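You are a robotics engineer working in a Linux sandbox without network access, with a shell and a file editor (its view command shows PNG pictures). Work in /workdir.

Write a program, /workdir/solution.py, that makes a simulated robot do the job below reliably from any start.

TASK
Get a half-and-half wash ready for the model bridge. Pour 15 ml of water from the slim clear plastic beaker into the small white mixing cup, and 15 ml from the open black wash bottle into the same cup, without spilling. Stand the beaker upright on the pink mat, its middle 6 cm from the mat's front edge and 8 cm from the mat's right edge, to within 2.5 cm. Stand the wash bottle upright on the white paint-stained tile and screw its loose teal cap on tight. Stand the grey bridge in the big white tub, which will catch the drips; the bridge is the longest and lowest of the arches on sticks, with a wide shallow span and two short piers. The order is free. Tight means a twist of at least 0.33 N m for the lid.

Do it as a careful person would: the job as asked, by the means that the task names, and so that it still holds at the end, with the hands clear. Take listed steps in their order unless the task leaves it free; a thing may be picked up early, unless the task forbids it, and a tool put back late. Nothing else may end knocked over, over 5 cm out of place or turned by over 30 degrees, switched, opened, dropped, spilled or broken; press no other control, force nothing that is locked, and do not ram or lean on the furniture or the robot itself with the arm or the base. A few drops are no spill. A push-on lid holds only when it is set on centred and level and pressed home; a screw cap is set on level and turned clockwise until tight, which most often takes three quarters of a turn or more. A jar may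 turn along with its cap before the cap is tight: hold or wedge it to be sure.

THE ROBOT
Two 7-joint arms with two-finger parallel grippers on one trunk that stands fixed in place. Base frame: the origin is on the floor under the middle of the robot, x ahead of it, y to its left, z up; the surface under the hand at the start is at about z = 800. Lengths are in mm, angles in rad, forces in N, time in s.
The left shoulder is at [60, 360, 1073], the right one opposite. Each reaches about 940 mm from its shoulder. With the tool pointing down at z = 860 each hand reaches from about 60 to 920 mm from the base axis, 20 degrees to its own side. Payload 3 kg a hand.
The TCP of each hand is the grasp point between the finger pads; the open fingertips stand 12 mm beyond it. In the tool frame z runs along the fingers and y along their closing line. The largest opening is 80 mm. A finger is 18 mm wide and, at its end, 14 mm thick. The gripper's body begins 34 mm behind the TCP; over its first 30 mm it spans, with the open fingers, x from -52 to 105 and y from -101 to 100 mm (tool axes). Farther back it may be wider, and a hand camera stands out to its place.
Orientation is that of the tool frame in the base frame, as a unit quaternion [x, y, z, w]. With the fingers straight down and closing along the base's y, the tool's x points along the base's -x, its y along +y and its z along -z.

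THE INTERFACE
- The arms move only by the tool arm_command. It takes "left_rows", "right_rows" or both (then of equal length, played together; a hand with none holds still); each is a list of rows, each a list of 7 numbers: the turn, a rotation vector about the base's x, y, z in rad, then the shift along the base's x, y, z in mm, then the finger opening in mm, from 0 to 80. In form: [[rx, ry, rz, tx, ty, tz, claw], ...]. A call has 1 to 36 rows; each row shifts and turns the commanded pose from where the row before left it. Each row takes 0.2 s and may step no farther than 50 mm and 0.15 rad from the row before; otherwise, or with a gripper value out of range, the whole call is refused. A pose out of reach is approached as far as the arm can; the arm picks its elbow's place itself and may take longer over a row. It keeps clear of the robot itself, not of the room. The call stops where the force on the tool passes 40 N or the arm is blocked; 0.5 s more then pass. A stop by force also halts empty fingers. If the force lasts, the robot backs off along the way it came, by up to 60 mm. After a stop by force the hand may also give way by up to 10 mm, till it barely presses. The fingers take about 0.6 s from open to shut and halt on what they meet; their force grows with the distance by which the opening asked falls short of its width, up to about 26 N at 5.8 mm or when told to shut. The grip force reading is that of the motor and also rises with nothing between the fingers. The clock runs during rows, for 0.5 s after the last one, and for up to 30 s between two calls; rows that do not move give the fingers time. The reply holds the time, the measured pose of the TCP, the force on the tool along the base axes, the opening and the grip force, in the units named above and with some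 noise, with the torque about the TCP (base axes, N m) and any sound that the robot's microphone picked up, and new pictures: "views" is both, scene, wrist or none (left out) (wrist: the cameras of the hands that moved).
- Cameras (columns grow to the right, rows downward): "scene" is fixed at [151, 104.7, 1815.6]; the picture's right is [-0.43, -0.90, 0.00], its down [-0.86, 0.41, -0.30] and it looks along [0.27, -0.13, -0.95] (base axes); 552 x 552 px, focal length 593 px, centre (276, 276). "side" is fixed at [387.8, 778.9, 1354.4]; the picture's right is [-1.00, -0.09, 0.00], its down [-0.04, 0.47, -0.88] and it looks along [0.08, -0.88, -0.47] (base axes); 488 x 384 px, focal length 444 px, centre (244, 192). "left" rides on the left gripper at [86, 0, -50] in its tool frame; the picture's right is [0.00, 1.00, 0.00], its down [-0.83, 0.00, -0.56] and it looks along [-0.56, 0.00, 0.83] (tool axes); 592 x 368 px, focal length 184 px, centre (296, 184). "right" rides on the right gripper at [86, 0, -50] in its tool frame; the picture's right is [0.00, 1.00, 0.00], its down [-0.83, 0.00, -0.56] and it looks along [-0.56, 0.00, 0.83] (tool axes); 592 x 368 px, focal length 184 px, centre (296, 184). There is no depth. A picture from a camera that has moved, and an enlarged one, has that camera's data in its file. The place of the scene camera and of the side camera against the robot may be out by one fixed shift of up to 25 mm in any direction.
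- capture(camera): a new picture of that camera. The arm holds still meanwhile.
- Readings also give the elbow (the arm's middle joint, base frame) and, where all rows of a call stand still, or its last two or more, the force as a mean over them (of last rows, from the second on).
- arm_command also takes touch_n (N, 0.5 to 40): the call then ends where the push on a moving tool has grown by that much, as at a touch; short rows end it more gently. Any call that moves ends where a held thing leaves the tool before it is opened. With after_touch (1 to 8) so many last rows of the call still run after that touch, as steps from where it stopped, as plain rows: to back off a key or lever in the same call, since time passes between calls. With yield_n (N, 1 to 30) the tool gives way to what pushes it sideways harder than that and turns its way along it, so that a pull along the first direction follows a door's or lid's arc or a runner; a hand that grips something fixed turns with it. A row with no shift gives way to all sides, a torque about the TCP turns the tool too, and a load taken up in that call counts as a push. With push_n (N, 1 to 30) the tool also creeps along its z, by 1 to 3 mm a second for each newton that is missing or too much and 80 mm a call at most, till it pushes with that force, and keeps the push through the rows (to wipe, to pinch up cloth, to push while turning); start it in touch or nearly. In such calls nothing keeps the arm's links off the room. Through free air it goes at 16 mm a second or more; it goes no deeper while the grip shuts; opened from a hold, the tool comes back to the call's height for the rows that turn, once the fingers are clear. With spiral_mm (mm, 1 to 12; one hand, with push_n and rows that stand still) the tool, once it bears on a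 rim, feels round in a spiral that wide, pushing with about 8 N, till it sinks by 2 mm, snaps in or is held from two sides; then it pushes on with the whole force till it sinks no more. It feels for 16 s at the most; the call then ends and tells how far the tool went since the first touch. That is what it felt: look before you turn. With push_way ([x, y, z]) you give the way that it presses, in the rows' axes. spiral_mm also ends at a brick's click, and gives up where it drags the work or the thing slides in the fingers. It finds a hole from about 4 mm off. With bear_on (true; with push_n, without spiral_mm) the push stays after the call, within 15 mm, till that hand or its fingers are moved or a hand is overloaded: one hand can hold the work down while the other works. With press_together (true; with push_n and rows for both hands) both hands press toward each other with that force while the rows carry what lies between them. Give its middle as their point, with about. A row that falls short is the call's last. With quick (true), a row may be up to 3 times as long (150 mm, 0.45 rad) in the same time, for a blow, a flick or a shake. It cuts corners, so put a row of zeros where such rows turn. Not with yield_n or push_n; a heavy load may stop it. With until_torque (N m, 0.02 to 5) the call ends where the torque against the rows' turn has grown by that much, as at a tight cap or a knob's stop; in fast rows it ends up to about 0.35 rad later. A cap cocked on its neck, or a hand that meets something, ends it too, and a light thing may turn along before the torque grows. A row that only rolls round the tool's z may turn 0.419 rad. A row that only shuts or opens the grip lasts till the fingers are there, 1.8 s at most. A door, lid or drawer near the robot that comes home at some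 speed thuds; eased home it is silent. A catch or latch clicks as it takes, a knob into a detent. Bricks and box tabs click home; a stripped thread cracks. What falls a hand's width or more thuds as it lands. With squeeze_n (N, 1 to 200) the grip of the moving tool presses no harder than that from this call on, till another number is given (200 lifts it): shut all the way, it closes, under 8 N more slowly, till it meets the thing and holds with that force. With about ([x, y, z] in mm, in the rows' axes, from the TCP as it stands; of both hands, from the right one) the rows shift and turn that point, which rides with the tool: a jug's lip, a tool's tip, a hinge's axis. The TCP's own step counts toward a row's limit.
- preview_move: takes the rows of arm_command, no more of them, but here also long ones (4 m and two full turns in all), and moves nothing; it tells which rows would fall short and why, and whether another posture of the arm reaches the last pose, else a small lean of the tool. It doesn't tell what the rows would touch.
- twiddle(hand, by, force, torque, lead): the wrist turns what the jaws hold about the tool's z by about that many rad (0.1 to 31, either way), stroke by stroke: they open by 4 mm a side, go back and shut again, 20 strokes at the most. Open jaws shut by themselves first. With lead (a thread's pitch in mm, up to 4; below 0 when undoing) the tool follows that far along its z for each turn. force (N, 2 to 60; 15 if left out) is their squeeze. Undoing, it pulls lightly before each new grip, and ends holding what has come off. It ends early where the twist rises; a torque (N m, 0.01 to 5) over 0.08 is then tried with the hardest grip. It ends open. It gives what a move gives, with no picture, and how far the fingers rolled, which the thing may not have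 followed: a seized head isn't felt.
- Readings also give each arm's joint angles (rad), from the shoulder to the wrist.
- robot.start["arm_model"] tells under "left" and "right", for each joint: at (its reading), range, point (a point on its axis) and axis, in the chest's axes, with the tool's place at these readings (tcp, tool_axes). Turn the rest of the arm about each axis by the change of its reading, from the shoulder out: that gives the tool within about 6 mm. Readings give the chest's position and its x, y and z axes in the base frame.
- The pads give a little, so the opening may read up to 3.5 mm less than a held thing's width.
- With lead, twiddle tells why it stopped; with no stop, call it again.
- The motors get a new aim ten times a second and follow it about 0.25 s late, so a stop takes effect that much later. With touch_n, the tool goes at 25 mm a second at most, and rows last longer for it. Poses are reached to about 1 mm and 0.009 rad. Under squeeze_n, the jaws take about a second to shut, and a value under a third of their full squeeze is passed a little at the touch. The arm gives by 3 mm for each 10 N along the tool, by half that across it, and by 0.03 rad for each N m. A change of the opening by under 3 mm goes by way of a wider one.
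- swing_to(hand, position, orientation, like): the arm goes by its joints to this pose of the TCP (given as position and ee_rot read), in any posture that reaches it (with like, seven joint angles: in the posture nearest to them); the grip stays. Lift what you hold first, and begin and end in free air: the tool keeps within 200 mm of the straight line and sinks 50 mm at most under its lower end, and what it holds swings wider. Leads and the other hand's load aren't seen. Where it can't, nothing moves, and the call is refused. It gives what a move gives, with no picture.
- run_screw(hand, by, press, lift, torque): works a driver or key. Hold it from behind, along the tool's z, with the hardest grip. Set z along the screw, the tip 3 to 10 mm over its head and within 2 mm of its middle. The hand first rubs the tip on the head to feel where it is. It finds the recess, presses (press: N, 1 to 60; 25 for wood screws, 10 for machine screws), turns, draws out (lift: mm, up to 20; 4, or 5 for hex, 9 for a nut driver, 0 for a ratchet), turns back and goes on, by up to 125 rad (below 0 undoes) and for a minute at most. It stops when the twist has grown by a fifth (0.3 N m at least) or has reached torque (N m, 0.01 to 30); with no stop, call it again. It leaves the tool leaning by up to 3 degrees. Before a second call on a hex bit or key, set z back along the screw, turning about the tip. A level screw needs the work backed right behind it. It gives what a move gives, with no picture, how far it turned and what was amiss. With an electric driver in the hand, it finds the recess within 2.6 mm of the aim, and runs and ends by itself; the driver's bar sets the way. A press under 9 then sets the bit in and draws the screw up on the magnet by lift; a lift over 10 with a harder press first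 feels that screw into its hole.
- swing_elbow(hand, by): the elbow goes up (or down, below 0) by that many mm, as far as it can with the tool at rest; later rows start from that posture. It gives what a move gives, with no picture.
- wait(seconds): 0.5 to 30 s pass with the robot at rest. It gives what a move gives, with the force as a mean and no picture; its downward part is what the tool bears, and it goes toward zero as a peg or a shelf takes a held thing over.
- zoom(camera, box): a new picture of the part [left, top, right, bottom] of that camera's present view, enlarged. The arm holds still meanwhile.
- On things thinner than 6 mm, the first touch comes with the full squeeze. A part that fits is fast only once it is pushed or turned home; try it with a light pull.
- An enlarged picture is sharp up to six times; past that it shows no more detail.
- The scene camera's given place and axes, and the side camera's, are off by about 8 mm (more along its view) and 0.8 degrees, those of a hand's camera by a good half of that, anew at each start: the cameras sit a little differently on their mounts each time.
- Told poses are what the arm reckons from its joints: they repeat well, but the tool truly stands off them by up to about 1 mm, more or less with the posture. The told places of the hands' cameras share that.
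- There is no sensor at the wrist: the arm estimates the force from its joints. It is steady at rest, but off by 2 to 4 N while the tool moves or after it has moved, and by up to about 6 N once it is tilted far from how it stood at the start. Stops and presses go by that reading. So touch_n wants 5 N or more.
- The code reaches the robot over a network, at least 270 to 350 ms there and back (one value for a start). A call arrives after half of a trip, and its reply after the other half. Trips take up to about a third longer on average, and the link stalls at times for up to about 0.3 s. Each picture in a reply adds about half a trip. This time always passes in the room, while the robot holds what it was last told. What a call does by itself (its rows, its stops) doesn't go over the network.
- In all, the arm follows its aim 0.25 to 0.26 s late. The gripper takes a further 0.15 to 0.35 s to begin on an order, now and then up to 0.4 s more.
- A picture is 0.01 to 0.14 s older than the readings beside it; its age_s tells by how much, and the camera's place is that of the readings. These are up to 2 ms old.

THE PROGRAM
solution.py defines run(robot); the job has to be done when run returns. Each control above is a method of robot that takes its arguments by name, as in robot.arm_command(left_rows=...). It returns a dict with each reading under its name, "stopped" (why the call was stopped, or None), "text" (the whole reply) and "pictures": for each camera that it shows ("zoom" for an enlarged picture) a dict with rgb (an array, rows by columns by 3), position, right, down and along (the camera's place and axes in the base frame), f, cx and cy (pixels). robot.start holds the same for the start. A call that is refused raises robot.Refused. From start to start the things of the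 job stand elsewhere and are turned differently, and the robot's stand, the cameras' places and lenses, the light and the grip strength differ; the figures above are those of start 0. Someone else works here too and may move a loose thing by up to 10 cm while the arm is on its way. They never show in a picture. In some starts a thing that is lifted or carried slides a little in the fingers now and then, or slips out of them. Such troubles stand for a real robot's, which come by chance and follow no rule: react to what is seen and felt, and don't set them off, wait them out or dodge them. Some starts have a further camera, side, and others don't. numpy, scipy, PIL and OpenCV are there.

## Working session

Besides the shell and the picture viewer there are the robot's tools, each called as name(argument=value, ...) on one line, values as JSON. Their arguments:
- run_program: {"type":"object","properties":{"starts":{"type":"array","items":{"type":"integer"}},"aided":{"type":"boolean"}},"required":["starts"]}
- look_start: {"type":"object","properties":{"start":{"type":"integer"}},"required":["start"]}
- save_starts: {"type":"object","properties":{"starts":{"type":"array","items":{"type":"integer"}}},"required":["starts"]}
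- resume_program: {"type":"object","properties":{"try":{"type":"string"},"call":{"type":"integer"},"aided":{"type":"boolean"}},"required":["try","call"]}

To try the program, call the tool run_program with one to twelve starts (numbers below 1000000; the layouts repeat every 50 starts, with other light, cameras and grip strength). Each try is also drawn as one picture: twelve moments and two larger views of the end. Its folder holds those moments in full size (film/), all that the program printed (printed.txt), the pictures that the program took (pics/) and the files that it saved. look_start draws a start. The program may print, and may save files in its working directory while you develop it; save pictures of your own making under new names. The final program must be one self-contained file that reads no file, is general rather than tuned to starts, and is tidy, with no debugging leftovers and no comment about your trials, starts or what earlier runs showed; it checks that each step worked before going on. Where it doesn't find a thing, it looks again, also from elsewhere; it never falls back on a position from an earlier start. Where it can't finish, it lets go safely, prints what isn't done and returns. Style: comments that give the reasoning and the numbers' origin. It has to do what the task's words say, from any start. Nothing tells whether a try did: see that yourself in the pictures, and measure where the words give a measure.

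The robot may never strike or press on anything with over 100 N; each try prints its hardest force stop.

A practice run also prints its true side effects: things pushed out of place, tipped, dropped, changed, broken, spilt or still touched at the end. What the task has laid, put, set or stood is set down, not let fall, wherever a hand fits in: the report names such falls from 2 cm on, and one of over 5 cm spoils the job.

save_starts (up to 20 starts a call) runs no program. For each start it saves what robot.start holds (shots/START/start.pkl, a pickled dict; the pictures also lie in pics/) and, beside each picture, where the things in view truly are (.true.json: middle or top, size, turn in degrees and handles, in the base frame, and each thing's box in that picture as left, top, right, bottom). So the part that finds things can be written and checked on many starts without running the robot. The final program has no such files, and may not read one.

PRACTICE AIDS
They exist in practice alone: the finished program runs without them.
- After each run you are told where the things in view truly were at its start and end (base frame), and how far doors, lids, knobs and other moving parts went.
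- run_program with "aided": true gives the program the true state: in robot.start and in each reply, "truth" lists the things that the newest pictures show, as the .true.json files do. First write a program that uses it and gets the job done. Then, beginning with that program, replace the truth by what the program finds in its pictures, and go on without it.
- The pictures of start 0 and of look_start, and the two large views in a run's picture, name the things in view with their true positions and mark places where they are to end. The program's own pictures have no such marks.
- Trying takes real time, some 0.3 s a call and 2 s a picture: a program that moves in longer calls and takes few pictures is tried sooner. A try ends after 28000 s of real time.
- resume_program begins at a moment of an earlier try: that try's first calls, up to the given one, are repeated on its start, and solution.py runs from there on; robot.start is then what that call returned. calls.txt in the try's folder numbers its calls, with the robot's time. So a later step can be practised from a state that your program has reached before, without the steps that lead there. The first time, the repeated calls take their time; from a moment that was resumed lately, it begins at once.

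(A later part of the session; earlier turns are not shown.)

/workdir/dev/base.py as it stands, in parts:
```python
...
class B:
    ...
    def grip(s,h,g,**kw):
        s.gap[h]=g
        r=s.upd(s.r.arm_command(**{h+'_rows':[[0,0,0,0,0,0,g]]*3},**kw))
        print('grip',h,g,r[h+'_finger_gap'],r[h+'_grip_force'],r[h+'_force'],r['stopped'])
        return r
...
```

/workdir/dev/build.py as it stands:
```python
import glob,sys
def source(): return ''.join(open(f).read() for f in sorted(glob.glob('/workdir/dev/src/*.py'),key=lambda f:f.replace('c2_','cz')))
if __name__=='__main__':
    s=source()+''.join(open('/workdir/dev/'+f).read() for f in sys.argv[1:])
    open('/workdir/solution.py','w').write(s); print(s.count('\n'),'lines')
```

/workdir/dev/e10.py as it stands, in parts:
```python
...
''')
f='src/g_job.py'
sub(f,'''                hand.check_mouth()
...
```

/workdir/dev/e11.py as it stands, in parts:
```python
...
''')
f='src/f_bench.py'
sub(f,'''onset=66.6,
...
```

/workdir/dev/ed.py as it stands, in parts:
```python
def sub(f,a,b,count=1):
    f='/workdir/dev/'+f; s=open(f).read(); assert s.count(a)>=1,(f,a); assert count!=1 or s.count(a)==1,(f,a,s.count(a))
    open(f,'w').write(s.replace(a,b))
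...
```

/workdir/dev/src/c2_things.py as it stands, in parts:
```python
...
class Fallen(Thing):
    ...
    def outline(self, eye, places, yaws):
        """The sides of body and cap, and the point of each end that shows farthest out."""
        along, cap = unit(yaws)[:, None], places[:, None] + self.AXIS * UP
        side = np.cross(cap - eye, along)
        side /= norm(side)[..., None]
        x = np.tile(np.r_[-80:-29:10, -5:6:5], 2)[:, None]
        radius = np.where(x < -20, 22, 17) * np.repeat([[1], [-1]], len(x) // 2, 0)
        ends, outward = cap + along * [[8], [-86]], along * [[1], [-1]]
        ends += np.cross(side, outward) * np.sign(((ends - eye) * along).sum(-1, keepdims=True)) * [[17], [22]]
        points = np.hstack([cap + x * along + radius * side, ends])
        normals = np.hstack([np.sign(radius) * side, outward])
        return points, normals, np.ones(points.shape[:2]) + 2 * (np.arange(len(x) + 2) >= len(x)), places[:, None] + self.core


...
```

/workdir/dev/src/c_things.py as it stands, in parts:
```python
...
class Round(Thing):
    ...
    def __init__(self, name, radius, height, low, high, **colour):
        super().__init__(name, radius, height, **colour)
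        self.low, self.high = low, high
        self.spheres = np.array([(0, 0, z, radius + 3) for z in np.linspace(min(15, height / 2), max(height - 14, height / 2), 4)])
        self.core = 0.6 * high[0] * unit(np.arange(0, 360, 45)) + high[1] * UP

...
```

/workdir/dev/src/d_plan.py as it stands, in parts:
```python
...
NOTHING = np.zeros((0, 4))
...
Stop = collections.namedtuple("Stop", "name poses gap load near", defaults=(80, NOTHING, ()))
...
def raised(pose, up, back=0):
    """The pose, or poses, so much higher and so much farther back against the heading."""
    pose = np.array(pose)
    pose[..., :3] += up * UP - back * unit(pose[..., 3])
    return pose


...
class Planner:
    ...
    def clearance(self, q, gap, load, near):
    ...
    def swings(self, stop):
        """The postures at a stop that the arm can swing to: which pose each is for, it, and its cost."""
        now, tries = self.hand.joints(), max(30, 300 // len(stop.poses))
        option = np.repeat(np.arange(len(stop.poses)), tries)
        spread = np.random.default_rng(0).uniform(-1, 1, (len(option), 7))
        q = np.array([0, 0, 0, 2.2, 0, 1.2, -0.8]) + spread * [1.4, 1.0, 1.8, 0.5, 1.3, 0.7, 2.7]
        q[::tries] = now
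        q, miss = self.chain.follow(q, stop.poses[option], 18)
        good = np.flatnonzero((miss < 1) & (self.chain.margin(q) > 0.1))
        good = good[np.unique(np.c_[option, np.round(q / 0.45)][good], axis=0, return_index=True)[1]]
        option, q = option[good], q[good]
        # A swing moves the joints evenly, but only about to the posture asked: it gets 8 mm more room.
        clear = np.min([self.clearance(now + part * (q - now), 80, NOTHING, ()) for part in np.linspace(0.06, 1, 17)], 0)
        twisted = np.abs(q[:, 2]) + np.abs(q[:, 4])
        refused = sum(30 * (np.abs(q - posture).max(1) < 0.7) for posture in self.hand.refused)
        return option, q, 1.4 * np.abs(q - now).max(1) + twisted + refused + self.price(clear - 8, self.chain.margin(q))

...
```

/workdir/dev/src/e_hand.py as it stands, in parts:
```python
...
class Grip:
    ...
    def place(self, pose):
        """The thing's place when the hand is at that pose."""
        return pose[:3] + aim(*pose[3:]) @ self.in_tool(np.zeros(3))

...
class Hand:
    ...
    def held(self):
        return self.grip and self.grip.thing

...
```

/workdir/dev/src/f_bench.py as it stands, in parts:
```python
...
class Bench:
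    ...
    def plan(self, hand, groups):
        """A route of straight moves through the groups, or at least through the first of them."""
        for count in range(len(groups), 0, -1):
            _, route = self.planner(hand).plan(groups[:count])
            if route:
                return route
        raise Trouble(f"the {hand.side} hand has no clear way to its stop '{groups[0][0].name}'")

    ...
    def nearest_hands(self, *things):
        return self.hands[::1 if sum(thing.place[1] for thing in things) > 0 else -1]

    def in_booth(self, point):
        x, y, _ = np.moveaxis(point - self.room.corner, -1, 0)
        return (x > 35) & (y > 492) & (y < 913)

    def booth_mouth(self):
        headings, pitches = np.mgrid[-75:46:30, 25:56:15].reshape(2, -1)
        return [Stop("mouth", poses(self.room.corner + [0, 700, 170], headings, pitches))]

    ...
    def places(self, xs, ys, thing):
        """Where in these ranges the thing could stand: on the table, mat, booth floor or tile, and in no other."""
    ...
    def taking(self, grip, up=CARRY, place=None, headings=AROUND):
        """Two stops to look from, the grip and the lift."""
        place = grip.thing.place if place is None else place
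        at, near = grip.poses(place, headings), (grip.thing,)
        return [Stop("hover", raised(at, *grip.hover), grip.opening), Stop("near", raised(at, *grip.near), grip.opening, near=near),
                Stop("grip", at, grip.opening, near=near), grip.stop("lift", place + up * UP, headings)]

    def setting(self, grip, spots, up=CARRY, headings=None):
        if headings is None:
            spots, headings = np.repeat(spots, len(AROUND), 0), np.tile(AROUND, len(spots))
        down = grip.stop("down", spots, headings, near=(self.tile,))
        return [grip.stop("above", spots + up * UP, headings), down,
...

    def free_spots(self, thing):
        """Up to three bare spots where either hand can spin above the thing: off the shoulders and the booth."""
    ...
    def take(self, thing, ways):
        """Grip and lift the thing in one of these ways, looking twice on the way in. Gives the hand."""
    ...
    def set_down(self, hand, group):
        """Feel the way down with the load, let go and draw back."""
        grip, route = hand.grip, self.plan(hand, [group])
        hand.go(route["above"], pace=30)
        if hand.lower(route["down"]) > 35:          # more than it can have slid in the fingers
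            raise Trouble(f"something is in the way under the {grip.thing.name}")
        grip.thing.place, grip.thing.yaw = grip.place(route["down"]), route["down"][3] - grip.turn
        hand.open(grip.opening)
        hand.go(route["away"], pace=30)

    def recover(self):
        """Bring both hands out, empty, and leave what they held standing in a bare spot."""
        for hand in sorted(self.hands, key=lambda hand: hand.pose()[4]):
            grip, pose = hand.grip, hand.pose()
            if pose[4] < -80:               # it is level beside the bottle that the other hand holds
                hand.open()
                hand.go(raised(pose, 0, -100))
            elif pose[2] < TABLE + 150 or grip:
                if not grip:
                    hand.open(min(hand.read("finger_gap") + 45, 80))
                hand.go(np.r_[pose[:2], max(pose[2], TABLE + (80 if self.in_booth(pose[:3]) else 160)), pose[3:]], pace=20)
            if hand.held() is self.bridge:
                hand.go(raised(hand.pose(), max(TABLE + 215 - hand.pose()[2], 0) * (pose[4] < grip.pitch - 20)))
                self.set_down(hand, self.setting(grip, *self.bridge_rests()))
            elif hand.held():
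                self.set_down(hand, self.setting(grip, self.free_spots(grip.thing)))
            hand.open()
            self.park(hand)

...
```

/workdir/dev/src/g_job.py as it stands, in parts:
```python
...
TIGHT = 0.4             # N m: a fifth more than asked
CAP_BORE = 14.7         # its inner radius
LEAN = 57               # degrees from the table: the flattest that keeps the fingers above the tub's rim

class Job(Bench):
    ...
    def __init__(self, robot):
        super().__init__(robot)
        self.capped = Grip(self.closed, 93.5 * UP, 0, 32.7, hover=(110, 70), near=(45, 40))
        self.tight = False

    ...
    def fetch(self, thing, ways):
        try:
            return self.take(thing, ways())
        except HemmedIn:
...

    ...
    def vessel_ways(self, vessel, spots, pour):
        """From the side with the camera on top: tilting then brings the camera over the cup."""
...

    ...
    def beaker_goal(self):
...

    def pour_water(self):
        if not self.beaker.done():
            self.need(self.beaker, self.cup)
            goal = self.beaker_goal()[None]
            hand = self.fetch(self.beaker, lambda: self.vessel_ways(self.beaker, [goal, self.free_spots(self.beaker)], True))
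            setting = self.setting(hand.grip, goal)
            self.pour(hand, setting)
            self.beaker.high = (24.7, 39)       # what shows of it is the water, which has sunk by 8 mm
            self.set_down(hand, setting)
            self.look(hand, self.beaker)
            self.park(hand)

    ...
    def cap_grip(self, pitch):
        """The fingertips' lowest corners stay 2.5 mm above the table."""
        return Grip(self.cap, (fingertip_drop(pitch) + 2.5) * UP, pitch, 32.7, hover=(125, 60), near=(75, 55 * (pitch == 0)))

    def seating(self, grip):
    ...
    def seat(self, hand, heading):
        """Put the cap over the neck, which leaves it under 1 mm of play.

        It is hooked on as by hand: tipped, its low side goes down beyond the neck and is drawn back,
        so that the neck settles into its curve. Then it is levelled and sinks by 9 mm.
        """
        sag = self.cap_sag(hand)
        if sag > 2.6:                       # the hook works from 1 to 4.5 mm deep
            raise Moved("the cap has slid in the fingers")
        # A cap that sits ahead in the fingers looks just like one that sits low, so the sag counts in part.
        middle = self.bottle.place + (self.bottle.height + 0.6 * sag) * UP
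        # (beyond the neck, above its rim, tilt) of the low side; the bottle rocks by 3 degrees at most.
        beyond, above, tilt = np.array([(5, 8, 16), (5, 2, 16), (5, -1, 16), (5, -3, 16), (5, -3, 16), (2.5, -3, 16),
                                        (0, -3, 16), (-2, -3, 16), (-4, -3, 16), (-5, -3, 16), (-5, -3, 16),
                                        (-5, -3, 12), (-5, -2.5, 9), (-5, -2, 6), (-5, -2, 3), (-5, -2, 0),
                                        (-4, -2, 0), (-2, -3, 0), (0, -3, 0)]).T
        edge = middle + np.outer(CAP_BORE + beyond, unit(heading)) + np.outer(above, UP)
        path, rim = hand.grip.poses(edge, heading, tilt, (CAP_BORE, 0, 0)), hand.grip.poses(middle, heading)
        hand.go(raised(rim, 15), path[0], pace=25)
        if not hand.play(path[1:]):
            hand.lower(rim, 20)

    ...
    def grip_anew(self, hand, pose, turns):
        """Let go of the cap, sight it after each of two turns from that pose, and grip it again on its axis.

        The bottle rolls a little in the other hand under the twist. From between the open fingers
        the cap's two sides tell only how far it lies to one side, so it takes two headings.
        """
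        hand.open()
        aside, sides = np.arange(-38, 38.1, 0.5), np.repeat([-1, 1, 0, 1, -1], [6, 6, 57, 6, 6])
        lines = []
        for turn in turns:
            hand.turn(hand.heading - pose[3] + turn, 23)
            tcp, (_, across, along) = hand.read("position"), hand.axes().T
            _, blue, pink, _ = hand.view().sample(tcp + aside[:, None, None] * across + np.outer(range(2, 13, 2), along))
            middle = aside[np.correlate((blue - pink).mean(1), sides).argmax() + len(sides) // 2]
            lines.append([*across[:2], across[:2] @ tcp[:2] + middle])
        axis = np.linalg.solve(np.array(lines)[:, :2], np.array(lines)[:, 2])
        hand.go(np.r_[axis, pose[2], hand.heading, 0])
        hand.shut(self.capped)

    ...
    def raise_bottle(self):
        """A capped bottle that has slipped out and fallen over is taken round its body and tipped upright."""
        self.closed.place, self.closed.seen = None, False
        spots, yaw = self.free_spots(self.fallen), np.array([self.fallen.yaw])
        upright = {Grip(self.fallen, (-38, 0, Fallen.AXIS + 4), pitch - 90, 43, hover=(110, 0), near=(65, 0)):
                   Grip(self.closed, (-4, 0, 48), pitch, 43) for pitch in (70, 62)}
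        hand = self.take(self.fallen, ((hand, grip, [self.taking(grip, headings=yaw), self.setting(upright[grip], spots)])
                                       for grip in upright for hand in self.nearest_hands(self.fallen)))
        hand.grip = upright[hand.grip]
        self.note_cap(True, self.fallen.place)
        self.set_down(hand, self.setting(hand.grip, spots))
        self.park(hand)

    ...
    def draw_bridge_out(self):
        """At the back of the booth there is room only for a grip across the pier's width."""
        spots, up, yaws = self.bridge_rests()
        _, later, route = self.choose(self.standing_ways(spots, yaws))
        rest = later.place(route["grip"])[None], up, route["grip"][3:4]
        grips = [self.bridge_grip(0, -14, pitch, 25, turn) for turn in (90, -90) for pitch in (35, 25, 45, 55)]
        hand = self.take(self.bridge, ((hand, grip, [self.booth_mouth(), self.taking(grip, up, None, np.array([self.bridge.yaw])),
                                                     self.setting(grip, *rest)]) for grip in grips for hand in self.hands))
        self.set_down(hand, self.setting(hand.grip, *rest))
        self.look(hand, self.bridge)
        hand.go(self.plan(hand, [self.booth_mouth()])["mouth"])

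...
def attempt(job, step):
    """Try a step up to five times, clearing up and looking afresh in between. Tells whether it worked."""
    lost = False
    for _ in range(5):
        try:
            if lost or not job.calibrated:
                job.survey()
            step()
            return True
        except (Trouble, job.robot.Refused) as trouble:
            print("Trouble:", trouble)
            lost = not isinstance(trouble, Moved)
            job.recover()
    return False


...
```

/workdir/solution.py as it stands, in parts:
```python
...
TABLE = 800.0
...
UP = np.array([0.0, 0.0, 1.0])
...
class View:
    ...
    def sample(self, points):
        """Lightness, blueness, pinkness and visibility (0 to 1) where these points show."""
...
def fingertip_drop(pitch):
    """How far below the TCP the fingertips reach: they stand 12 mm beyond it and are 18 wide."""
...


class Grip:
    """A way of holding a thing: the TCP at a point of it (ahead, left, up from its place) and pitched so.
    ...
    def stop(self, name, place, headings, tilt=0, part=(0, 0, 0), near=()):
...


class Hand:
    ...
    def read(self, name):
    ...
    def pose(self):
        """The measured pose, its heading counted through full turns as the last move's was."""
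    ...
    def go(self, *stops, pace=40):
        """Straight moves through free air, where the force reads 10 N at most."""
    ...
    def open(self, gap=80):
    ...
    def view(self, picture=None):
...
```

```bash
cd /workdir/dev; cp -r src src_bak25; cat ed.py; python3 - <<'E'
from ed import *
sub('f_bench.py','''        grip.thing.place, grip.thing.yaw = grip.place(route["down"]), route["down"][3] - grip.turn
''','''        thing.place, thing.yaw, thing.seen = grip.place(route["down"]), route["down"][3] - grip.turn, True
''')
sub('f_bench.py','''        grip, route = hand.grip, self.plan(hand, [group])
''','''        grip, thing, route = hand.grip, hand.held(), self.plan(hand, [group])
''')
sub('f_bench.py','''under the {grip.thing.name}")''','''under the {thing.name}")''')
sub('g_job.py','''up to five times''','''up to seven times''')
sub('g_job.py','''    lost = False
    for _ in range(5):''','''    lost = False
    for _ in range(7):''')
sub('g_job.py','0.6 * sag','0.5 * sag')
E
awk 'length>120{print FILENAME": "FNR": "length}' src/*.py; ls runs 2>/dev/null | tail -3; ls /workdir; df -h /workdir | tail -1
```

```text
def sub(f,a,b,count=1):
    f='/workdir/dev/'+f; s=open(f).read(); assert s.count(a)>=1,(f,a); assert count!=1 or s.count(a)==1,(f,a,s.count(a))
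    open(f,'w').write(s.replace(a,b))
def between(f,a,b,new):
    f='/workdir/dev/'+f; s=open(f).read(); i=s.index(a); j=s.index(b,i) if b else len(s)
    open(f,'w').write(s[:i]+new+s[j:])
src/c2_things.py: 110: 126
src/c_things.py: 76: 131
src/d_plan.py: 185: 121
src/f_bench.py: 203: 132
src/f_bench.py: 265: 123
src/g_job.py: 135: 125
src/g_job.py: 157: 125
src/g_job.py: 247: 121
src/g_job.py: 287: 122
src/g_job.py: 355: 130
src/g_job.py: 356: 123
dev
pics
runs
shots
solution.py
start0
v
/dev/vda        252G  5.0G   77G   7% /Traceback (most recent call last):
  File "<stdin>", line 2, in <module>
  File "/workdir/dev/ed.py", line 2, in sub
    f='/workdir/dev/'+f; s=open(f).read(); assert s.count(a)>=1,(f,a); assert count!=1 or s.count(a)==1,(f,a,s.count(a))
                           ~~~~^^^
FileNotFoundError: [Errno 2] No such file or directory: '/workdir/dev/f_bench.py'
```

```bash
cd /workdir/dev; python3 - <<'E'
from ed import *
F='src/f_bench.py'; G='src/g_job.py'
sub(F,'''        grip.thing.place, grip.thing.yaw = grip.place(route["down"]), route["down"][3] - grip.turn
''','''        thing.place, thing.yaw, thing.seen = grip.place(route["down"]), route["down"][3] - grip.turn, True
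''')
sub(F,'''        grip, route = hand.grip, self.plan(hand, [group])
''','''        grip, thing, route = hand.grip, hand.held(), self.plan(hand, [group])
''')
sub(F,'''under the {grip.thing.name}")''','''under the {thing.name}")''')
sub(G,'''up to five times''','''up to seven times''')
sub(G,'''    lost = False
    for _ in range(5):''','''    lost = False
    for _ in range(7):''')
sub(G,'0.6 * sag','0.5 * sag')
sub(G,'so the sag counts in part','so the sag counts by half')
# long lines
sub('src/c2_things.py','''        return points, normals, np.ones(points.shape[:2]) + 2 * (np.arange(len(x) + 2) >= len(x)), places[:, None] + self.core
''','''        weights = np.tile(np.r_[np.ones(len(x)), 3, 3], (len(places), 1))
        return points, normals, weights, places[:, None] + self.core
''')
sub('src/c_things.py','''        self.spheres = np.array([(0, 0, z, radius + 3) for z in np.linspace(min(15, height / 2), max(height - 14, height / 2), 4)])
''','''        levels = np.linspace(min(15, height / 2), max(height - 14, height / 2), 4)
        self.spheres = np.array([(0, 0, z, radius + 3) for z in levels])        # they cover it while it is carried
''')
sub('src/d_plan.py','''        clear = np.min([self.clearance(now + part * (q - now), 80, NOTHING, ()) for part in np.linspace(0.06, 1, 17)], 0)
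''','''        parts = np.linspace(0.06, 1, 17)
        clear = np.min([self.clearance(now + part * (q - now), 80, NOTHING, ()) for part in parts], 0)
''')
sub(F,'''        return [Stop("hover", raised(at, *grip.hover), grip.opening), Stop("near", raised(at, *grip.near), grip.opening, near=near),
                Stop("grip", at, grip.opening, near=near), grip.stop("lift", place + up * UP, headings)]
''','''        return [Stop("hover", raised(at, *grip.hover), grip.opening),
                Stop("near", raised(at, *grip.near), grip.opening, near=near),
                Stop("grip", at, grip.opening, near=near),
                grip.stop("lift", place + up * UP, headings)]
''')
sub(F,'''                hand.go(np.r_[pose[:2], max(pose[2], TABLE + (80 if self.in_booth(pose[:3]) else 160)), pose[3:]], pace=20)
''','''                height = TABLE + (80 if self.in_booth(pose[:3]) else 160)
                hand.go(raised(pose, max(height - pose[2], 0)), pace=20)
''')
sub(G,'''            goal = self.beaker_goal()[None]
            hand = self.fetch(self.beaker, lambda: self.vessel_ways(self.beaker, [goal, self.free_spots(self.beaker)], True))
''','''            goal = self.beaker_goal()[None]
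            spots = [goal, self.free_spots(self.beaker)]
            hand = self.fetch(self.beaker, lambda: self.vessel_ways(self.beaker, spots, True))
''')
sub(G,'''        return Grip(self.cap, (fingertip_drop(pitch) + 2.5) * UP, pitch, 32.7, hover=(125, 60), near=(75, 55 * (pitch == 0)))
''','''        return Grip(self.cap, (fingertip_drop(pitch) + 2.5) * UP, pitch, CAP_WIDTH,
                    hover=(125, 60), near=(75, 0 if pitch else 55))
''')
sub(G,'93.5 * UP, 0, 32.7,','93.5 * UP, 0, CAP_WIDTH,')
sub(G,'''CAP_BORE = 14.7         # its inner radius
''','''CAP_BORE = 14.7         # the cap's inner radius
CAP_WIDTH = 32.7        # what the fingers read across its 34 mm, as the pads give a little
''')
sub(G,'''        hand = self.take(self.fallen, ((hand, grip, [self.taking(grip, headings=yaw), self.setting(upright[grip], spots)])
                                       for grip in upright for hand in self.nearest_hands(self.fallen)))
''','''        ways = ((hand, grip, [self.taking(grip, headings=yaw), self.setting(upright[grip], spots)])
                for grip in upright for hand in self.nearest_hands(self.fallen))
        hand = self.take(self.fallen, ways)
''')
sub(G,'''        hand = self.take(self.bridge, ((hand, grip, [self.booth_mouth(), self.taking(grip, up, None, np.array([self.bridge.yaw])),
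                                                     self.setting(grip, *rest)]) for grip in grips for hand in self.hands))
''','''        yaw = np.array([self.bridge.yaw])
        ways = ((hand, grip, [self.booth_mouth(), self.taking(grip, up, headings=yaw), self.setting(grip, *rest)])
                for grip in grips for hand in self.hands)
        hand = self.take(self.bridge, ways)
''')
E
awk 'length>120{print FILENAME": "FNR": "length}' src/*.py; python3 build.py wrap.py; python3 -c "import ast;ast.parse(open('/workdir/solution.py').read())"
```

```text
src/g_job.py: 250: 121
1730 lines
```

```bash
cd /workdir/dev; sed -n 250p src/g_job.py; python3 - <<'E'
from ed import *
G='src/g_job.py'
sub(G,'''            _, blue, pink, _ = hand.view().sample(tcp + aside[:, None, None] * across + np.outer(range(2, 13, 2), along))
''','''            points = tcp + aside[:, None, None] * across + np.outer(range(2, 13, 2), along)
            _, blue, pink, _ = hand.view().sample(points)
''')
E
awk 'length>120{print FILENAME": "FNR": "length}' src/*.py; python3 build.py wrap.py; python3 -c "import ast;ast.parse(open('/workdir/solution.py').read())"
```

```text
            _, blue, pink, _ = hand.view().sample(tcp + aside[:, None, None] * across + np.outer(range(2, 13, 2), along))
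1731 lines
```

run_program(starts=[206,209,210,211,212,213,214,215], aided=true)

```text
start 206: the program ran to its end; ended at 404 s after 179 calls; force stops 0; side effects: none; picture: runs/035_start206/film.png
truly, at the start (base frame, mm): water beaker middle [442.0, -125.0, 836.0], turned 78.0 degrees; mixing cup middle [379.0, -287.0, 821.0], turned -20.0 degrees; craft mat middle [900.0, 20.0, 792.0], turned -90.0 degrees; wash bottle middle [555.0, -75.0, 845.0], turned -109.0 degrees; palette tile middle [467.0, 88.0, 803.0], turned -92.0 degrees; low model bridge arch middle [871.0, 159.0, 810.0], turned -104.0 degrees; slop tub middle [519.0, 403.0, 840.0], turned 27.0 degrees; booth fan switch middle [806.0, 142.0, 1181.0], turned to -24.0 degrees (shut -24.0, open 24.0); booth light switch middle [820.0, 88.0, 1181.0], turned to 24.0 degrees (shut -24.0, open 24.0); left-hand brick wing wall middle [695.0, -174.0, 806.0], turned -87.0 degrees; flat paintbrush middle [755.0, -340.0, 806.0], turned 86.0 degrees; lid middle [420.0, 170.0, 808.0], turned -90.0 degrees; right-hand brick wing wall middle [690.0, -104.0, 806.0], turned -93.0 degrees; mixing cup middle [810.0, -390.0, 823.0], turned -70.0 degrees; left-hand brick wing wall middle [842.0, -188.0, 806.0], turned -92.0 degrees; right-hand stone wing wall middle [695.0, -32.0, 806.0], turned -88.0 degrees
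truly, at the end (base frame, mm): water beaker middle [659.0, -371.0, 838.0], turned -117.0 degrees; mixing cup middle [379.0, -287.0, 821.0], turned -20.0 degrees; craft mat middle [900.0, 20.0, 792.0], turned -90.0 degrees; wash bottle middle [466.0, 87.0, 852.0], turned 106.0 degrees; palette tile middle [467.0, 88.0, 803.0], turned -92.0 degrees; low model bridge arch middle [559.0, 383.0, 860.0], turned 104.0 degrees; slop tub middle [519.0, 403.0, 840.0], turned 27.0 degrees
truly, parts that move: booth fan switch turns from -24 (shut) to 24 (open) degrees: -24 at the start, -24 to -24 on the way, -24 at the end; booth light switch turns from -24 (shut) to 24 (open) degrees: 24 at the start, 24 to 24 on the way, 24 at the end; airbrush trigger slides from 0 (shut) to 4 (open) mm: -0 at the start, -0 to -0 on the way, -0 at the end; top bench drawer unit drawer slides from 0 (shut) to 475 (open) mm: 0 at the start, 0 to 0 on the way, 0 at the end
bo 71.2:7.0 | bo 75.1:15.4 | be 50.9:5.0 | be 55.3:14.8 |

start 209: the program ran to its end; ended at 1254 s after 549 calls; force stops 0; side effects: water beaker tipped; spilled 77 ml or g; mix cup was pushed out of place; something was spilt; picture: runs/035_start209/film.png
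truly, at the start (base frame, mm): water beaker middle [420.0, -363.0, 836.0], turned 41.0 degrees; mixing cup middle [367.0, -260.0, 821.0], turned -153.0 degrees; craft mat middle [850.0, 20.0, 792.0], turned -90.0 degrees; wash bottle middle [329.0, -103.0, 845.0], turned 108.0 degrees; palette tile middle [378.0, 8.0, 803.0], turned -149.0 degrees; low model bridge arch middle [821.0, 159.0, 810.0], turned -104.0 degrees; slop tub middle [452.0, 288.0, 840.0], turned 154.0 degrees; booth fan switch middle [756.0, 142.0, 1181.0], turned to -24.0 degrees (shut -24.0, open 24.0); booth light switch middle [770.0, 88.0, 1181.0], turned to 24.0 degrees (shut -24.0, open 24.0); flat paintbrush middle [705.0, -340.0, 806.0], turned 86.0 degrees; left-hand brick wing wall middle [645.0, -174.0, 806.0], turned -87.0 degrees; mixing cup middle [760.0, -390.0, 823.0], turned -70.0 degrees; lid middle [370.0, 170.0, 808.0], turned -90.0 degrees; right-hand brick wing wall middle [640.0, -105.0, 806.0], turned -93.0 degrees
truly, at the end (base frame, mm): water beaker middle [422.0, -228.0, 826.0], turned -30.0 degrees; mixing cup middle [327.0, -227.0, 821.0], turned -129.0 degrees; craft mat middle [850.0, 20.0, 792.0], turned -90.0 degrees; wash bottle middle [379.0, 9.0, 852.0], turned -112.0 degrees; palette tile middle [378.0, 8.0, 803.0], turned -149.0 degrees; low model bridge arch middle [484.0, 257.0, 860.0], turned 89.0 degrees; slop tub middle [452.0, 288.0, 840.0], turned 153.0 degrees
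truly, parts that move: booth fan switch turns from -24 (shut) to 24 (open) degrees: -24 at the start, -24 to -24 on the way, -24 at the end; booth light switch turns from -24 (shut) to 24 (open) degrees: 24 at the start, 24 to 24 on the way, 24 at the end; airbrush trigger slides from 0 (shut) to 4 (open) mm: -0 at the start, -0 to -0 on the way, -0 at the end; small spray bottle trigger turns from 0 (shut) to 20 (open) degrees: -0 at the start, -0 to -0 on the way, -0 at the end
bo 71.2:3.5 | bo 76.4:15.4 | Trouble: the beaker has slipped out of the fingers
Trouble: the right hand met something on its way
Trouble: the right hand met something on its way
Trouble: the beaker is not between the fingers
Trouble: the right hand met something on its way
Trouble: the right hand met something on its way
Trouble: the right hand met something on its way
Trouble: the right hand met something on its way
Trouble: the right hand met something on its way
Trouble: the beaker is not between the fingers
Trouble: the beaker is not between the fingers
Trouble: the beaker is not between the fingers
Trouble: the beaker is not between the fingers
Trouble: something was moved while a hand reached for the beaker
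Not done: pour 15 ml of water
Not done: stand the beaker on the mat

start 210: the program ran to its end; ended at 413 s after 181 calls; force stops 0; side effects: none; picture: runs/035_start210/film.png
truly, at the start (base frame, mm): water beaker middle [368.0, -205.0, 836.0], turned -10.0 degrees; mixing cup middle [408.0, -128.0, 821.0], turned 117.0 degrees; craft mat middle [900.0, 170.0, 792.0], turned -90.0 degrees; wash bottle middle [511.0, 3.0, 845.0], turned -12.0 degrees; palette tile middle [392.0, 103.0, 803.0], turned 132.0 degrees; low model bridge arch middle [872.0, 309.0, 810.0], turned -104.0 degrees; slop tub middle [543.0, 288.0, 840.0], turned -3.0 degrees; booth fan switch middle [806.0, 292.0, 1181.0], turned to -24.0 degrees (shut -24.0, open 24.0); booth light switch middle [820.0, 238.0, 1181.0], turned to 24.0 degrees (shut -24.0, open 24.0); lid middle [420.0, 320.0, 808.0], turned -90.0 degrees; flat paintbrush middle [755.0, -190.0, 806.0], turned 86.0 degrees
truly, at the end (base frame, mm): water beaker middle [660.0, -220.0, 838.0], turned -70.0 degrees; mixing cup middle [408.0, -128.0, 821.0], turned 117.0 degrees; craft mat middle [900.0, 170.0, 792.0], turned -90.0 degrees; wash bottle middle [394.0, 102.0, 852.0], turned 47.0 degrees; palette tile middle [392.0, 103.0, 803.0], turned 132.0 degrees; low model bridge arch middle [532.0, 329.0, 860.0], turned -122.0 degrees; slop tub middle [543.0, 288.0, 840.0], turned -3.0 degrees
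truly, parts that move: booth fan switch turns from -24 (shut) to 24 (open) degrees: -24 at the start, -24 to -24 on the way, -24 at the end; booth light switch turns from -24 (shut) to 24 (open) degrees: 24 at the start, 24 to 24 on the way, 24 at the end; top bench drawer unit drawer slides from 0 (shut) to 475 (open) mm: 0 at the start, 0 to 0 on the way, 0 at the end; shaker cup slides from 0 (shut) to 4 (open) mm: -0 at the start, -0 to -0 on the way, -0 at the end
bo 71.2:7.2 | bo 75.0:14.2 | be 50.9:6.0 | be 55.1:14.2 |

start 211: the program ran to its end; ended at 708 s after 302 calls; force stops 0; side effects: none; picture: runs/035_start211/film.png
truly, at the start (base frame, mm): water beaker middle [416.0, -155.0, 836.0], turned -80.0 degrees; mixing cup middle [305.0, -362.0, 821.0], turned 155.0 degrees; craft mat middle [800.0, -30.0, 792.0], turned -90.0 degrees; wash bottle middle [461.0, 114.0, 845.0], turned -51.0 degrees; palette tile middle [304.0, -96.0, 803.0], turned -73.0 degrees; low model bridge arch middle [771.0, 109.0, 810.0], turned -104.0 degrees; slop tub middle [297.0, 341.0, 840.0], turned -124.0 degrees; booth fan switch middle [706.0, 92.0, 1181.0], turned to -24.0 degrees (shut -24.0, open 24.0); left-hand brick wing wall middle [595.0, -224.0, 806.0], turned -87.0 degrees; booth light switch middle [720.0, 38.0, 1181.0], turned to 24.0 degrees (shut -24.0, open 24.0); flat paintbrush middle [655.0, -390.0, 806.0], turned 86.0 degrees; right-hand brick wing wall middle [590.0, -154.0, 806.0], turned -93.0 degrees; mixing cup middle [710.0, -440.0, 823.0], turned -70.0 degrees; right-hand stone wing wall middle [595.0, -82.0, 806.0], turned -88.0 degrees; lid middle [320.0, 120.0, 808.0], turned -90.0 degrees; left-hand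 brick wing wall middle [742.0, -238.0, 806.0], turned -92.0 degrees
truly, at the end (base frame, mm): water beaker middle [561.0, -419.0, 838.0], turned 67.0 degrees; mixing cup middle [305.0, -362.0, 821.0], turned 155.0 degrees; craft mat middle [800.0, -30.0, 792.0], turned -90.0 degrees; wash bottle middle [303.0, -95.0, 852.0], turned -104.0 degrees; palette tile middle [304.0, -96.0, 803.0], turned -73.0 degrees; low model bridge arch middle [260.0, 317.0, 860.0], turned -14.0 degrees; slop tub middle [297.0, 341.0, 840.0], turned -124.0 degrees; small spray bottle middle [570.0, 800.0, 912.0], turned -180.0 degrees; sponge middle [545.0, 600.0, 816.0]
truly, parts that move: booth fan switch turns from -24 (shut) to 24 (open) degrees: -24 at the start, -24 to -24 on the way, -24 at the end; booth light switch turns from -24 (shut) to 24 (open) degrees: 24 at the start, 24 to 24 on the way, 24 at the end; airbrush trigger slides from 0 (shut) to 4 (open) mm: -0 at the start, -0 to -0 on the way, -0 at the end; small spray bottle trigger turns from 0 (shut) to 20 (open) degrees: -0 at the start, -0 to -0 on the way, -0 at the end; shaker cup slides from 0 (shut) to 4 (open) mm: -0 at the start, -0 to -0 on the way, -0 at the end
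bo 71.2:5.6 | bo 75.4:13.1 | bo 75.5:16.1 | be 50.9:10.1 | be 53.1:15.1 | Trouble: the cap has slid in the fingers
Trouble: the cap has slid in the fingers
Trouble: the cap has slid in the fingers
Trouble: the cap has slid in the fingers
Trouble: the bridge has slipped out of the fingers

start 212: the program ran to its end; ended at 409 s after 180 calls; force stops 0; side effects: none; picture: runs/035_start212/film.png
truly, at the start (base frame, mm): water beaker middle [380.0, -390.0, 836.0], turned 107.0 degrees; mixing cup middle [484.0, -358.0, 821.0], turned 82.0 degrees; craft mat middle [850.0, -80.0, 792.0], turned -90.0 degrees; wash bottle middle [389.0, -109.0, 845.0], turned -51.0 degrees; palette tile middle [389.0, -218.0, 803.0], turned 68.0 degrees; low model bridge arch middle [821.0, 59.0, 810.0], turned -104.0 degrees; slop tub middle [341.0, 324.0, 840.0], turned 96.0 degrees; booth fan switch middle [756.0, 42.0, 1181.0], turned to -24.0 degrees (shut -24.0, open 24.0); booth light switch middle [770.0, -12.0, 1181.0], turned to 24.0 degrees (shut -24.0, open 24.0); flat paintbrush middle [705.0, -440.0, 806.0], turned 86.0 degrees; left-hand brick wing wall middle [645.0, -274.0, 806.0], turned -87.0 degrees; mixing cup middle [760.0, -490.0, 823.0], turned -70.0 degrees; left-hand brick wing wall middle [782.0, 224.0, 811.0], turned -121.0 degrees; lid middle [370.0, 70.0, 808.0], turned -90.0 degrees
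truly, at the end (base frame, mm): water beaker middle [609.0, -468.0, 838.0], turned 77.0 degrees; mixing cup middle [484.0, -358.0, 821.0], turned 83.0 degrees; craft mat middle [850.0, -80.0, 792.0], turned -90.0 degrees; wash bottle middle [388.0, -219.0, 852.0], turned -59.0 degrees; palette tile middle [389.0, -218.0, 803.0], turned 68.0 degrees; low model bridge arch middle [312.0, 300.0, 860.0], turned -15.0 degrees; slop tub middle [345.0, 322.0, 840.0], turned 97.0 degrees; small spray bottle trigger middle [651.0, 750.0, 980.0], turned to -0.0 degrees (shut 0.0, open 20.0); small spray bottle middle [620.0, 750.0, 912.0], turned -180.0 degrees
truly, parts that move: booth fan switch turns from -24 (shut) to 24 (open) degrees: -24 at the start, -24 to -24 on the way, -24 at the end; booth light switch turns from -24 (shut) to 24 (open) degrees: 24 at the start, 24 to 24 on the way, 24 at the end; airbrush trigger slides from 0 (shut) to 4 (open) mm: -0 at the start, -0 to -0 on the way, -0 at the end; small spray bottle trigger turns from 0 (shut) to 20 (open) degrees: -0 at the start, -0 to -0 on the way, -0 at the end
bo 71.2:5.4 | bo 75.4:14.5 | be 50.9:5.0 | be 55.3:13.4 | be 55.2:15.2 |

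start 213: the program ran to its end; ended at 437 s after 181 calls; force stops 0; side effects: none; picture: runs/035_start213/film.png
truly, at the start (base frame, mm): water beaker middle [293.0, -379.0, 836.0], turned 1.0 degrees; mixing cup middle [368.0, -92.0, 821.0], turned 27.0 degrees; craft mat middle [800.0, -30.0, 792.0], turned -90.0 degrees; wash bottle middle [288.0, -210.0, 845.0], turned 138.0 degrees; palette tile middle [450.0, 181.0, 805.0], turned 2.0 degrees; low model bridge arch middle [771.0, 109.0, 810.0], turned -104.0 degrees; slop tub middle [291.0, 389.0, 840.0], turned -113.0 degrees; booth fan switch middle [706.0, 92.0, 1181.0], turned to -24.0 degrees (shut -24.0, open 24.0); booth light switch middle [720.0, 38.0, 1181.0], turned to 24.0 degrees (shut -24.0, open 24.0); lid middle [320.0, 120.0, 808.0], turned -90.0 degrees; flat paintbrush middle [655.0, -390.0, 806.0], turned 86.0 degrees; left-hand brick wing wall middle [595.0, -224.0, 806.0], turned -87.0 degrees; right-hand brick wing wall middle [590.0, -154.0, 806.0], turned -93.0 degrees; right-hand stone wing wall middle [595.0, -82.0, 806.0], turned -88.0 degrees; mixing cup middle [710.0, -440.0, 823.0], turned -70.0 degrees; left-hand brick wing wall middle [732.0, 274.0, 811.0], turned -121.0 degrees
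truly, at the end (base frame, mm): water beaker middle [562.0, -416.0, 838.0], turned -119.0 degrees; mixing cup middle [368.0, -92.0, 821.0], turned 27.0 degrees; craft mat middle [800.0, -30.0, 792.0], turned -90.0 degrees; wash bottle middle [451.0, 181.0, 853.0], turned -120.0 degrees; palette tile middle [450.0, 181.0, 805.0], turned 2.0 degrees; low model bridge arch middle [254.0, 357.0, 860.0], turned -6.0 degrees; slop tub middle [291.0, 389.0, 840.0], turned -112.0 degrees; small spray bottle middle [570.0, 800.0, 912.0], turned -180.0 degrees; sponge middle [545.0, 600.0, 816.0]
truly, parts that move: booth fan switch turns from -24 (shut) to 24 (open) degrees: -24 at the start, -24 to -24 on the way, -24 at the end; booth light switch turns from -24 (shut) to 24 (open) degrees: 24 at the start, 24 to 24 on the way, 24 at the end; airbrush trigger slides from 0 (shut) to 4 (open) mm: -0 at the start, -0 to -0 on the way, -0 at the end; small spray bottle trigger turns from 0 (shut) to 20 (open) degrees: -0 at the start, -0 to -0 on the way, -0 at the end
bo 71.2:6.0 | bo 75.4:16.4 | be 50.9:5.6 | be 55.1:13.5 | be 54.8:15.3 |

start 214: the program ran to its end; ended at 425 s after 184 calls; force stops 0; side effects: none; picture: runs/035_start214/film.png
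truly, at the start (base frame, mm): water beaker middle [388.0, -282.0, 836.0], turned -29.0 degrees; mixing cup middle [561.0, -260.0, 821.0], turned 177.0 degrees; craft mat middle [900.0, 170.0, 792.0], turned -90.0 degrees; wash bottle middle [521.0, 222.0, 845.0], turned -52.0 degrees; palette tile middle [444.0, 6.0, 803.0], turned -106.0 degrees; low model bridge arch middle [872.0, 309.0, 810.0], turned -104.0 degrees; slop tub middle [419.0, 472.0, 840.0], turned -174.0 degrees; booth fan switch middle [806.0, 292.0, 1181.0], turned to -24.0 degrees (shut -24.0, open 24.0); booth light switch middle [820.0, 238.0, 1181.0], turned to 24.0 degrees (shut -24.0, open 24.0); lid middle [420.0, 320.0, 808.0], turned -90.0 degrees; flat paintbrush middle [755.0, -190.0, 806.0], turned 86.0 degrees; mixing cup middle [810.0, -240.0, 823.0], turned -70.0 degrees; left-hand brick wing wall middle [695.0, -24.0, 806.0], turned -87.0 degrees; right-hand brick wing wall middle [690.0, 45.0, 806.0], turned -93.0 degrees; left-hand brick wing wall middle [842.0, -38.0, 806.0], turned -92.0 degrees; rinse jar middle [860.0, -370.0, 842.0], turned -90.0 degrees
truly, at the end (base frame, mm): water beaker middle [660.0, -220.0, 838.0], turned 77.0 degrees; mixing cup middle [561.0, -260.0, 821.0], turned 177.0 degrees; craft mat middle [900.0, 170.0, 792.0], turned -90.0 degrees; wash bottle middle [443.0, 7.0, 852.0], turned 13.0 degrees; palette tile middle [444.0, 6.0, 803.0], turned -106.0 degrees; low model bridge arch middle [444.0, 444.0, 860.0], turned 77.0 degrees; slop tub middle [421.0, 476.0, 840.0], turned -172.0 degrees
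truly, parts that move: booth fan switch turns from -24 (shut) to 24 (open) degrees: -24 at the start, -24 to -24 on the way, -24 at the end; booth light switch turns from -24 (shut) to 24 (open) degrees: 24 at the start, 24 to 24 on the way, 24 at the end; airbrush trigger slides from 0 (shut) to 4 (open) mm: -0 at the start, -0 to -0 on the way, -0 at the end
bo 71.2:5.4 | bo 75.4:13.5 | bo 75.2:16.3 | be 50.9:5.8 | be 55.1:11.9 | be 55.9:15.1 |

start 215: the program ran to its end; ended at 464 s after 199 calls; force stops 1, the hardest at 40 N; side effects: none; picture: runs/035_start215/film.png
truly, at the start (base frame, mm): water beaker middle [563.0, -257.0, 836.0], turned 9.0 degrees; mixing cup middle [431.0, -153.0, 821.0], turned -61.0 degrees; craft mat middle [900.0, 20.0, 792.0], turned -90.0 degrees; wash bottle middle [484.0, 83.0, 845.0], turned -39.0 degrees; palette tile middle [426.0, -35.0, 803.0], turned 101.0 degrees; low model bridge arch middle [871.0, 159.0, 810.0], turned -104.0 degrees; slop tub middle [439.0, 459.0, 840.0], turned -78.0 degrees; booth fan switch middle [806.0, 142.0, 1181.0], turned to -24.0 degrees (shut -24.0, open 24.0); booth light switch middle [820.0, 88.0, 1181.0], turned to 24.0 degrees (shut -24.0, open 24.0); lid middle [420.0, 170.0, 808.0], turned -90.0 degrees; left-hand brick wing wall middle [695.0, -174.0, 806.0], turned -87.0 degrees; right-hand brick wing wall middle [690.0, -104.0, 806.0], turned -93.0 degrees; right-hand stone wing wall middle [695.0, -32.0, 806.0], turned -88.0 degrees; flat paintbrush middle [755.0, -340.0, 806.0], turned 86.0 degrees
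truly, at the end (base frame, mm): water beaker middle [661.0, -369.0, 838.0], turned -51.0 degrees; mixing cup middle [431.0, -153.0, 821.0], turned -61.0 degrees; craft mat middle [900.0, 20.0, 792.0], turned -90.0 degrees; wash bottle middle [426.0, -35.0, 852.0], turned 0.0 degrees; palette tile middle [426.0, -35.0, 803.0], turned 101.0 degrees; low model bridge arch middle [480.0, 438.0, 860.0], turned 105.0 degrees; slop tub middle [439.0, 459.0, 840.0], turned -78.0 degrees
truly, parts that move: booth fan switch turns from -24 (shut) to 24 (open) degrees: -24 at the start, -24 to -24 on the way, -24 at the end; booth light switch turns from -24 (shut) to 24 (open) degrees: 24 at the start, 24 to 24 on the way, 24 at the end; airbrush trigger slides from 0 (shut) to 4 (open) mm: -0 at the start, -0 to -0 on the way, -0 at the end
bo 71.2:6.8 | bo 75.3:15.0 | be 50.9:6.8 | be 54.9:12.7 | be 55.3:16.8 | Trouble: the cap has slid in the fingers
```

```bash
cd /workdir/dev; cat lg.sh; grep -n "^--" ../runs/035_start209/log.txt; awk '/^-- pour_wash/{f=1} f' ../runs/035_start209/log.txt | head -60 | sed -E "s/q \[[^]]*\] //" | cut -c1-200
```

```text
#!/bin/bash
# lg.sh run from to [width]
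awk -v a=$2 -v b=$3 '$1+0>0{n=$1+0} n>=a&&n<=b' /workdir/runs/$1/log.txt | sed -e "s/ q \[[^]]*\]//" -e 's/ T [^g]*g / g /' | cut -c1-${4:-170}
72:-- pour_wash 52 123.8
385:-- pour_water 242 564.4
692:-- stand_beaker 434 1007.2
788:-- close_bottle 511 1167.4
847:-- stand_bridge 549 1254.1
-- pour_wash 52 123.8
    plan right ['hover', 'upright', 'above'] 18 2.4s [[180.0, 62.0], [195.0, 62.0], [255.0, 62.0]]
53 take/swing/swing r 128.7 [372.4, -557.9, 1198.7] F [-1.3, 0.6, -0.1] T -0.21 0.19 g 79.9 0.0 
54 take/swing/swing r 131.2 [494.2, -362.4, 944.2] F [-1.3, -1.1, 2.0] T -0.09 0.13 g 79.9 0.1 
55 fetch/take/go r 132.8 [493.6, -364.0, 945.2] F [-1.2, -1.2, 2.6] T -0.24 0.17 g 79.9 0.0 
56 take/look/picture r 
    search beaker 1 25 [ 420.8 -363.   800. ] 0 0.92 err [0.8 0. ]
    search cup 1 25 [ 368.5 -260.1  800. ] 0 0.97 err [ 1.5 -0.1]
57 fetch/take/go r 134.9 [469.4, -362.7, 889.9] F [-0.5, -0.6, 2.0] T -0.19 0.11 g 79.9 0.1 
58 take/look/picture r 
    search beaker 1 25 [ 420.6 -362.8  800. ] 0 0.93 err [0.6 0.2]
    search cup 1 25 [ 368.  -260.1  800. ] 0 0.99 err [ 1.  -0.1]
59 fetch/take/go r 137.5 [424.3, -363.1, 855.5] F [-0.4, -0.2, 2.2] T -0.16 0.31 g 79.9 0.0 
60 fetch/take/shut r 139.6 [424.3, -363.1, 855.6] F [-0.4, -0.8, 2.3] T -0.18 0.09 g 54.1 28.9 
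61 fetch/take/go r 142.0 [423.9, -362.2, 959.7] F [-1.2, -0.3, 0.1] T -0.2 0.12 g 54.4 29.1  BEAKER[ 418 -360  914]43.0/5
    plan right ['upright', 'above'] 13 0.4s [[195.0, 62.0], [270.0, 62.0]]
62 pour_water/pour/go r 144.1 [424.0, -286.0, 960.3] F [-1.3, 0.1, 1.9] T -0.09 0.05 g 0.0 20.5 stopped in row 5 (right hand): the held thing left the tool BEAKER[ 422 -295  826]14.0/87
63 recover/open r 146.3 [424.8, -287.4, 960.2] F [-0.9, -0.9, 2.1] T -0.4 0.06 g 79.9 0.0 
    plan right ['home'] 2 0.1s [[120.0, 10.0]]
64 park/swing/swing r 149.1 [249.6, -680.4, 1100.4] F [0.8, 0.9, 0.6] T -0.28 0.06 g 79.9 0.1 
    plan left [0, 1, 2, 3] 11 0.3s [[180.0, 10.0], [100.0, 15.0], [260.0, 22.0], [170.0, 12.0]]
65 tour/swing/swing l 152.0 [359.7, 119.8, 1099.6] F [1.7, 1.5, -0.6] T -0.08 0.15 g 79.9 0.1 
66 survey/tour/go l 153.4 [359.7, 120.1, 1100.7] F [1.5, 0.9, 0.5] T -0.1 -0.02 g 79.9 0.1 
67 survey/tour/picture l 
68 survey/tour/go l 157.4 [422.0, 179.0, 1040.2] F [0.8, 1.6, 0.3] T -0.16 0.01 g 79.9 0.0 
69 survey/tour/picture l 
70 survey/tour/go l 163.3 [421.8, 331.2, 1039.6] F [2.5, -0.6, -1.6] T -0.25 0.08 g 79.9 0.1 
71 survey/tour/picture l 
72 survey/tour/go l 167.5 [400.0, 359.6, 1100.1] F [2.4, 2.0, -0.5] T -0.18 0.03 g 79.9 0.1 
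73 survey/tour/picture l 
    plan left ['home'] 2 0.1s [[240.0, 10.0]]
74 park/swing/swing l 170.8 [250.5, 679.5, 1099.5] F [2.2, -0.4, -0.2] T -0.18 0.15 g 79.9 0.1 
    plan right [0, 1, 2, 3] 11 0.2s [[-180.0, 10.0], [-100.0, 15.0], [-260.0, 22.0], [-170.0, 12.0]]
75 tour/swing/swing r 173.4 [359.8, -119.9, 1100.2] F [-0.1, -0.5, 0.3] T -0.43 0.01 g 79.9 0.0 
76 survey/tour/go r 174.9 [360.1, -120.2, 1100.3] F [0.6, -0.2, 0.7] T -0.46 0.03 g 79.9 0.0 
77 survey/tour/picture r 
78 survey/tour/go r 178.6 [420.9, -179.8, 1039.4] F [0.4, 1.3, 0.7] T -0.1 -0.1 g 79.9 0.1 
79 survey/tour/picture r 
80 survey/tour/go r 184.6 [421.0, -330.8, 1040.5] F [0.4, -0.6, 1.5] T -0.31 0.16 g 79.9 0.0 
81 survey/tour/picture r 
82 survey/tour/go r 188.7 [399.5, -359.8, 1099.6] F [0.8, 1.0, 0.2] T -0.28 0.03 g 79.9 0.1 
83 survey/tour/picture r 
    plan right ['home'] 1 0.1s [[120.0, 10.0]]
84 park/swing/swing r 191.3 [249.5, -680.3, 1099.9] F [1.5, 1.0, 0.3] T -0.08 0.03 g 79.9 0.1 
    search tub 8 35000 [451.7 288.3 800. ] 0 0.95 err [-0.3  0.3]
    search tile 8 35000 [378.1   8.1 800. ] 31 1.00 err [0.1 0.1]
    search cap 8 34272 [370.5 170.3 800. ] 0 0.98 err [0.5 0.3]
    search bottle 8 33956 [ 333.5 -137.6  800. ] 0 0.84 err [ 0.5 -0.6]
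    search cup 8 33589 [ 366.2 -259.5  800. ] 0 0.74 err [-0.8  0.5]
    search beaker 8 33219 [ 419.6 -282.8  800. ] 0 0.58 err [-2.4 12.2]
    plan right ['hover', 'upright', 'above'] 17 2.4s [[180.0, 62.0], [180.0, 62.0], [255.0, 62.0]]
85 take/swing/swing r 203.0 [493.5, -282.4, 945.0] F [-1.0, -0.5, 2.7] T -0.06 0.19 g 79.9 0.1 
86 fetch/take/go r 204.4 [492.7, -283.2, 944.9] F [-1.5, 0.0, 2.1] T -0.21 0.09 g 79.9 0.1 
87 take/look/picture r 
    search beaker 1 25 [ 425.7 -279.6  800. ] 0 0.48 err [ 3.7 15.4]
    search beaker 1 3583 [ 425.7 -279.6  800. ] 0 0.48 err [ 3.7 15.4]
    search tile 1 25 [378.3   7.9 800. ] 31 1.00 err [ 0.3 -0.1]
    search bottle 1 25 [ 333.9 -137.4  800. ] 0 0.32 err [ 0.9 -0.4]
    search cup 1 25 [ 368.4 -260.4  800. ] 0 0.92 err [ 1.4 -0.4]
88 fetch/take/go r 206.7 [468.0, -282.7, 889.2] F [-0.7, -0.6, 2.4] T -0.27 0.13 g 79.9 0.0 
```

```bash
cd /workdir/dev; grep -n -i -B6 -A4 "force\|limit" ../runs/035_start215/log.txt | sed -E "s/q \[[^]]*\] //" | cut -c1-220 | head -40
```

```text
132-92 close_bottle/start_thread/go l 226.8 [519.6, 172.9, 939.7] F [-2.5, -1.2, -1.0] T 0.09 -0.02 g 32.0 40.7  CAP[520 173 928]-105.0/0
133-93 start_thread/look/picture l  HELD [ 0.1 -0.7 -5.2] tilt 0/0
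134-    search bottle 1 25 [500.6 106.8 800. ] 0 1.00 err [ 0.6 -0.2]
135-94 recover/go l 228.9 [519.9, 172.5, 960.2] F [0.6, 0.3, -3.2] T -0.2 -0.09 g 32.0 40.8  CAP[520 173 949]-105.0/0
136-    plan left ['above'] 4 0.1s [[285.0, 0.0]]
137-95 recover/set_down/go l 231.3 [545.5, 240.0, 918.9] F [0.0, 0.0, -1.6] T -0.01 -0.05 g 32.3 42.2  CAP[545 240 907]-75.0/0
138:96 recover/set_down/lower l 237.6 [545.6, 240.2, 819.4] F [-1.8, -0.6, -2.1] T 0.14 -0.15 g 32.3 42.3 stopped in row 28 (left hand): the force on the tool passed its limit at 40 N (the readings are from after the sto
139-97 recover/set_down/open l 239.4 [545.5, 240.2, 819.4] F [-1.1, -1.1, -1.6] T 0.09 -0.17 g 62.2 0.0  CAP[543 240 808]-75.0/0
140-98 recover/set_down/go l 241.4 [546.2, 239.9, 918.9] F [-1.1, -0.3, -2.0] T 0.11 -0.06 g 62.2 0.1 
141-99 recover/open l 243.2 [546.3, 239.8, 919.4] F [-1.1, -0.5, -0.3] T 0.12 -0.09 g 79.9 0.1 
142-    plan left ['home'] 3 0.1s [[240.0, 10.0]]
```

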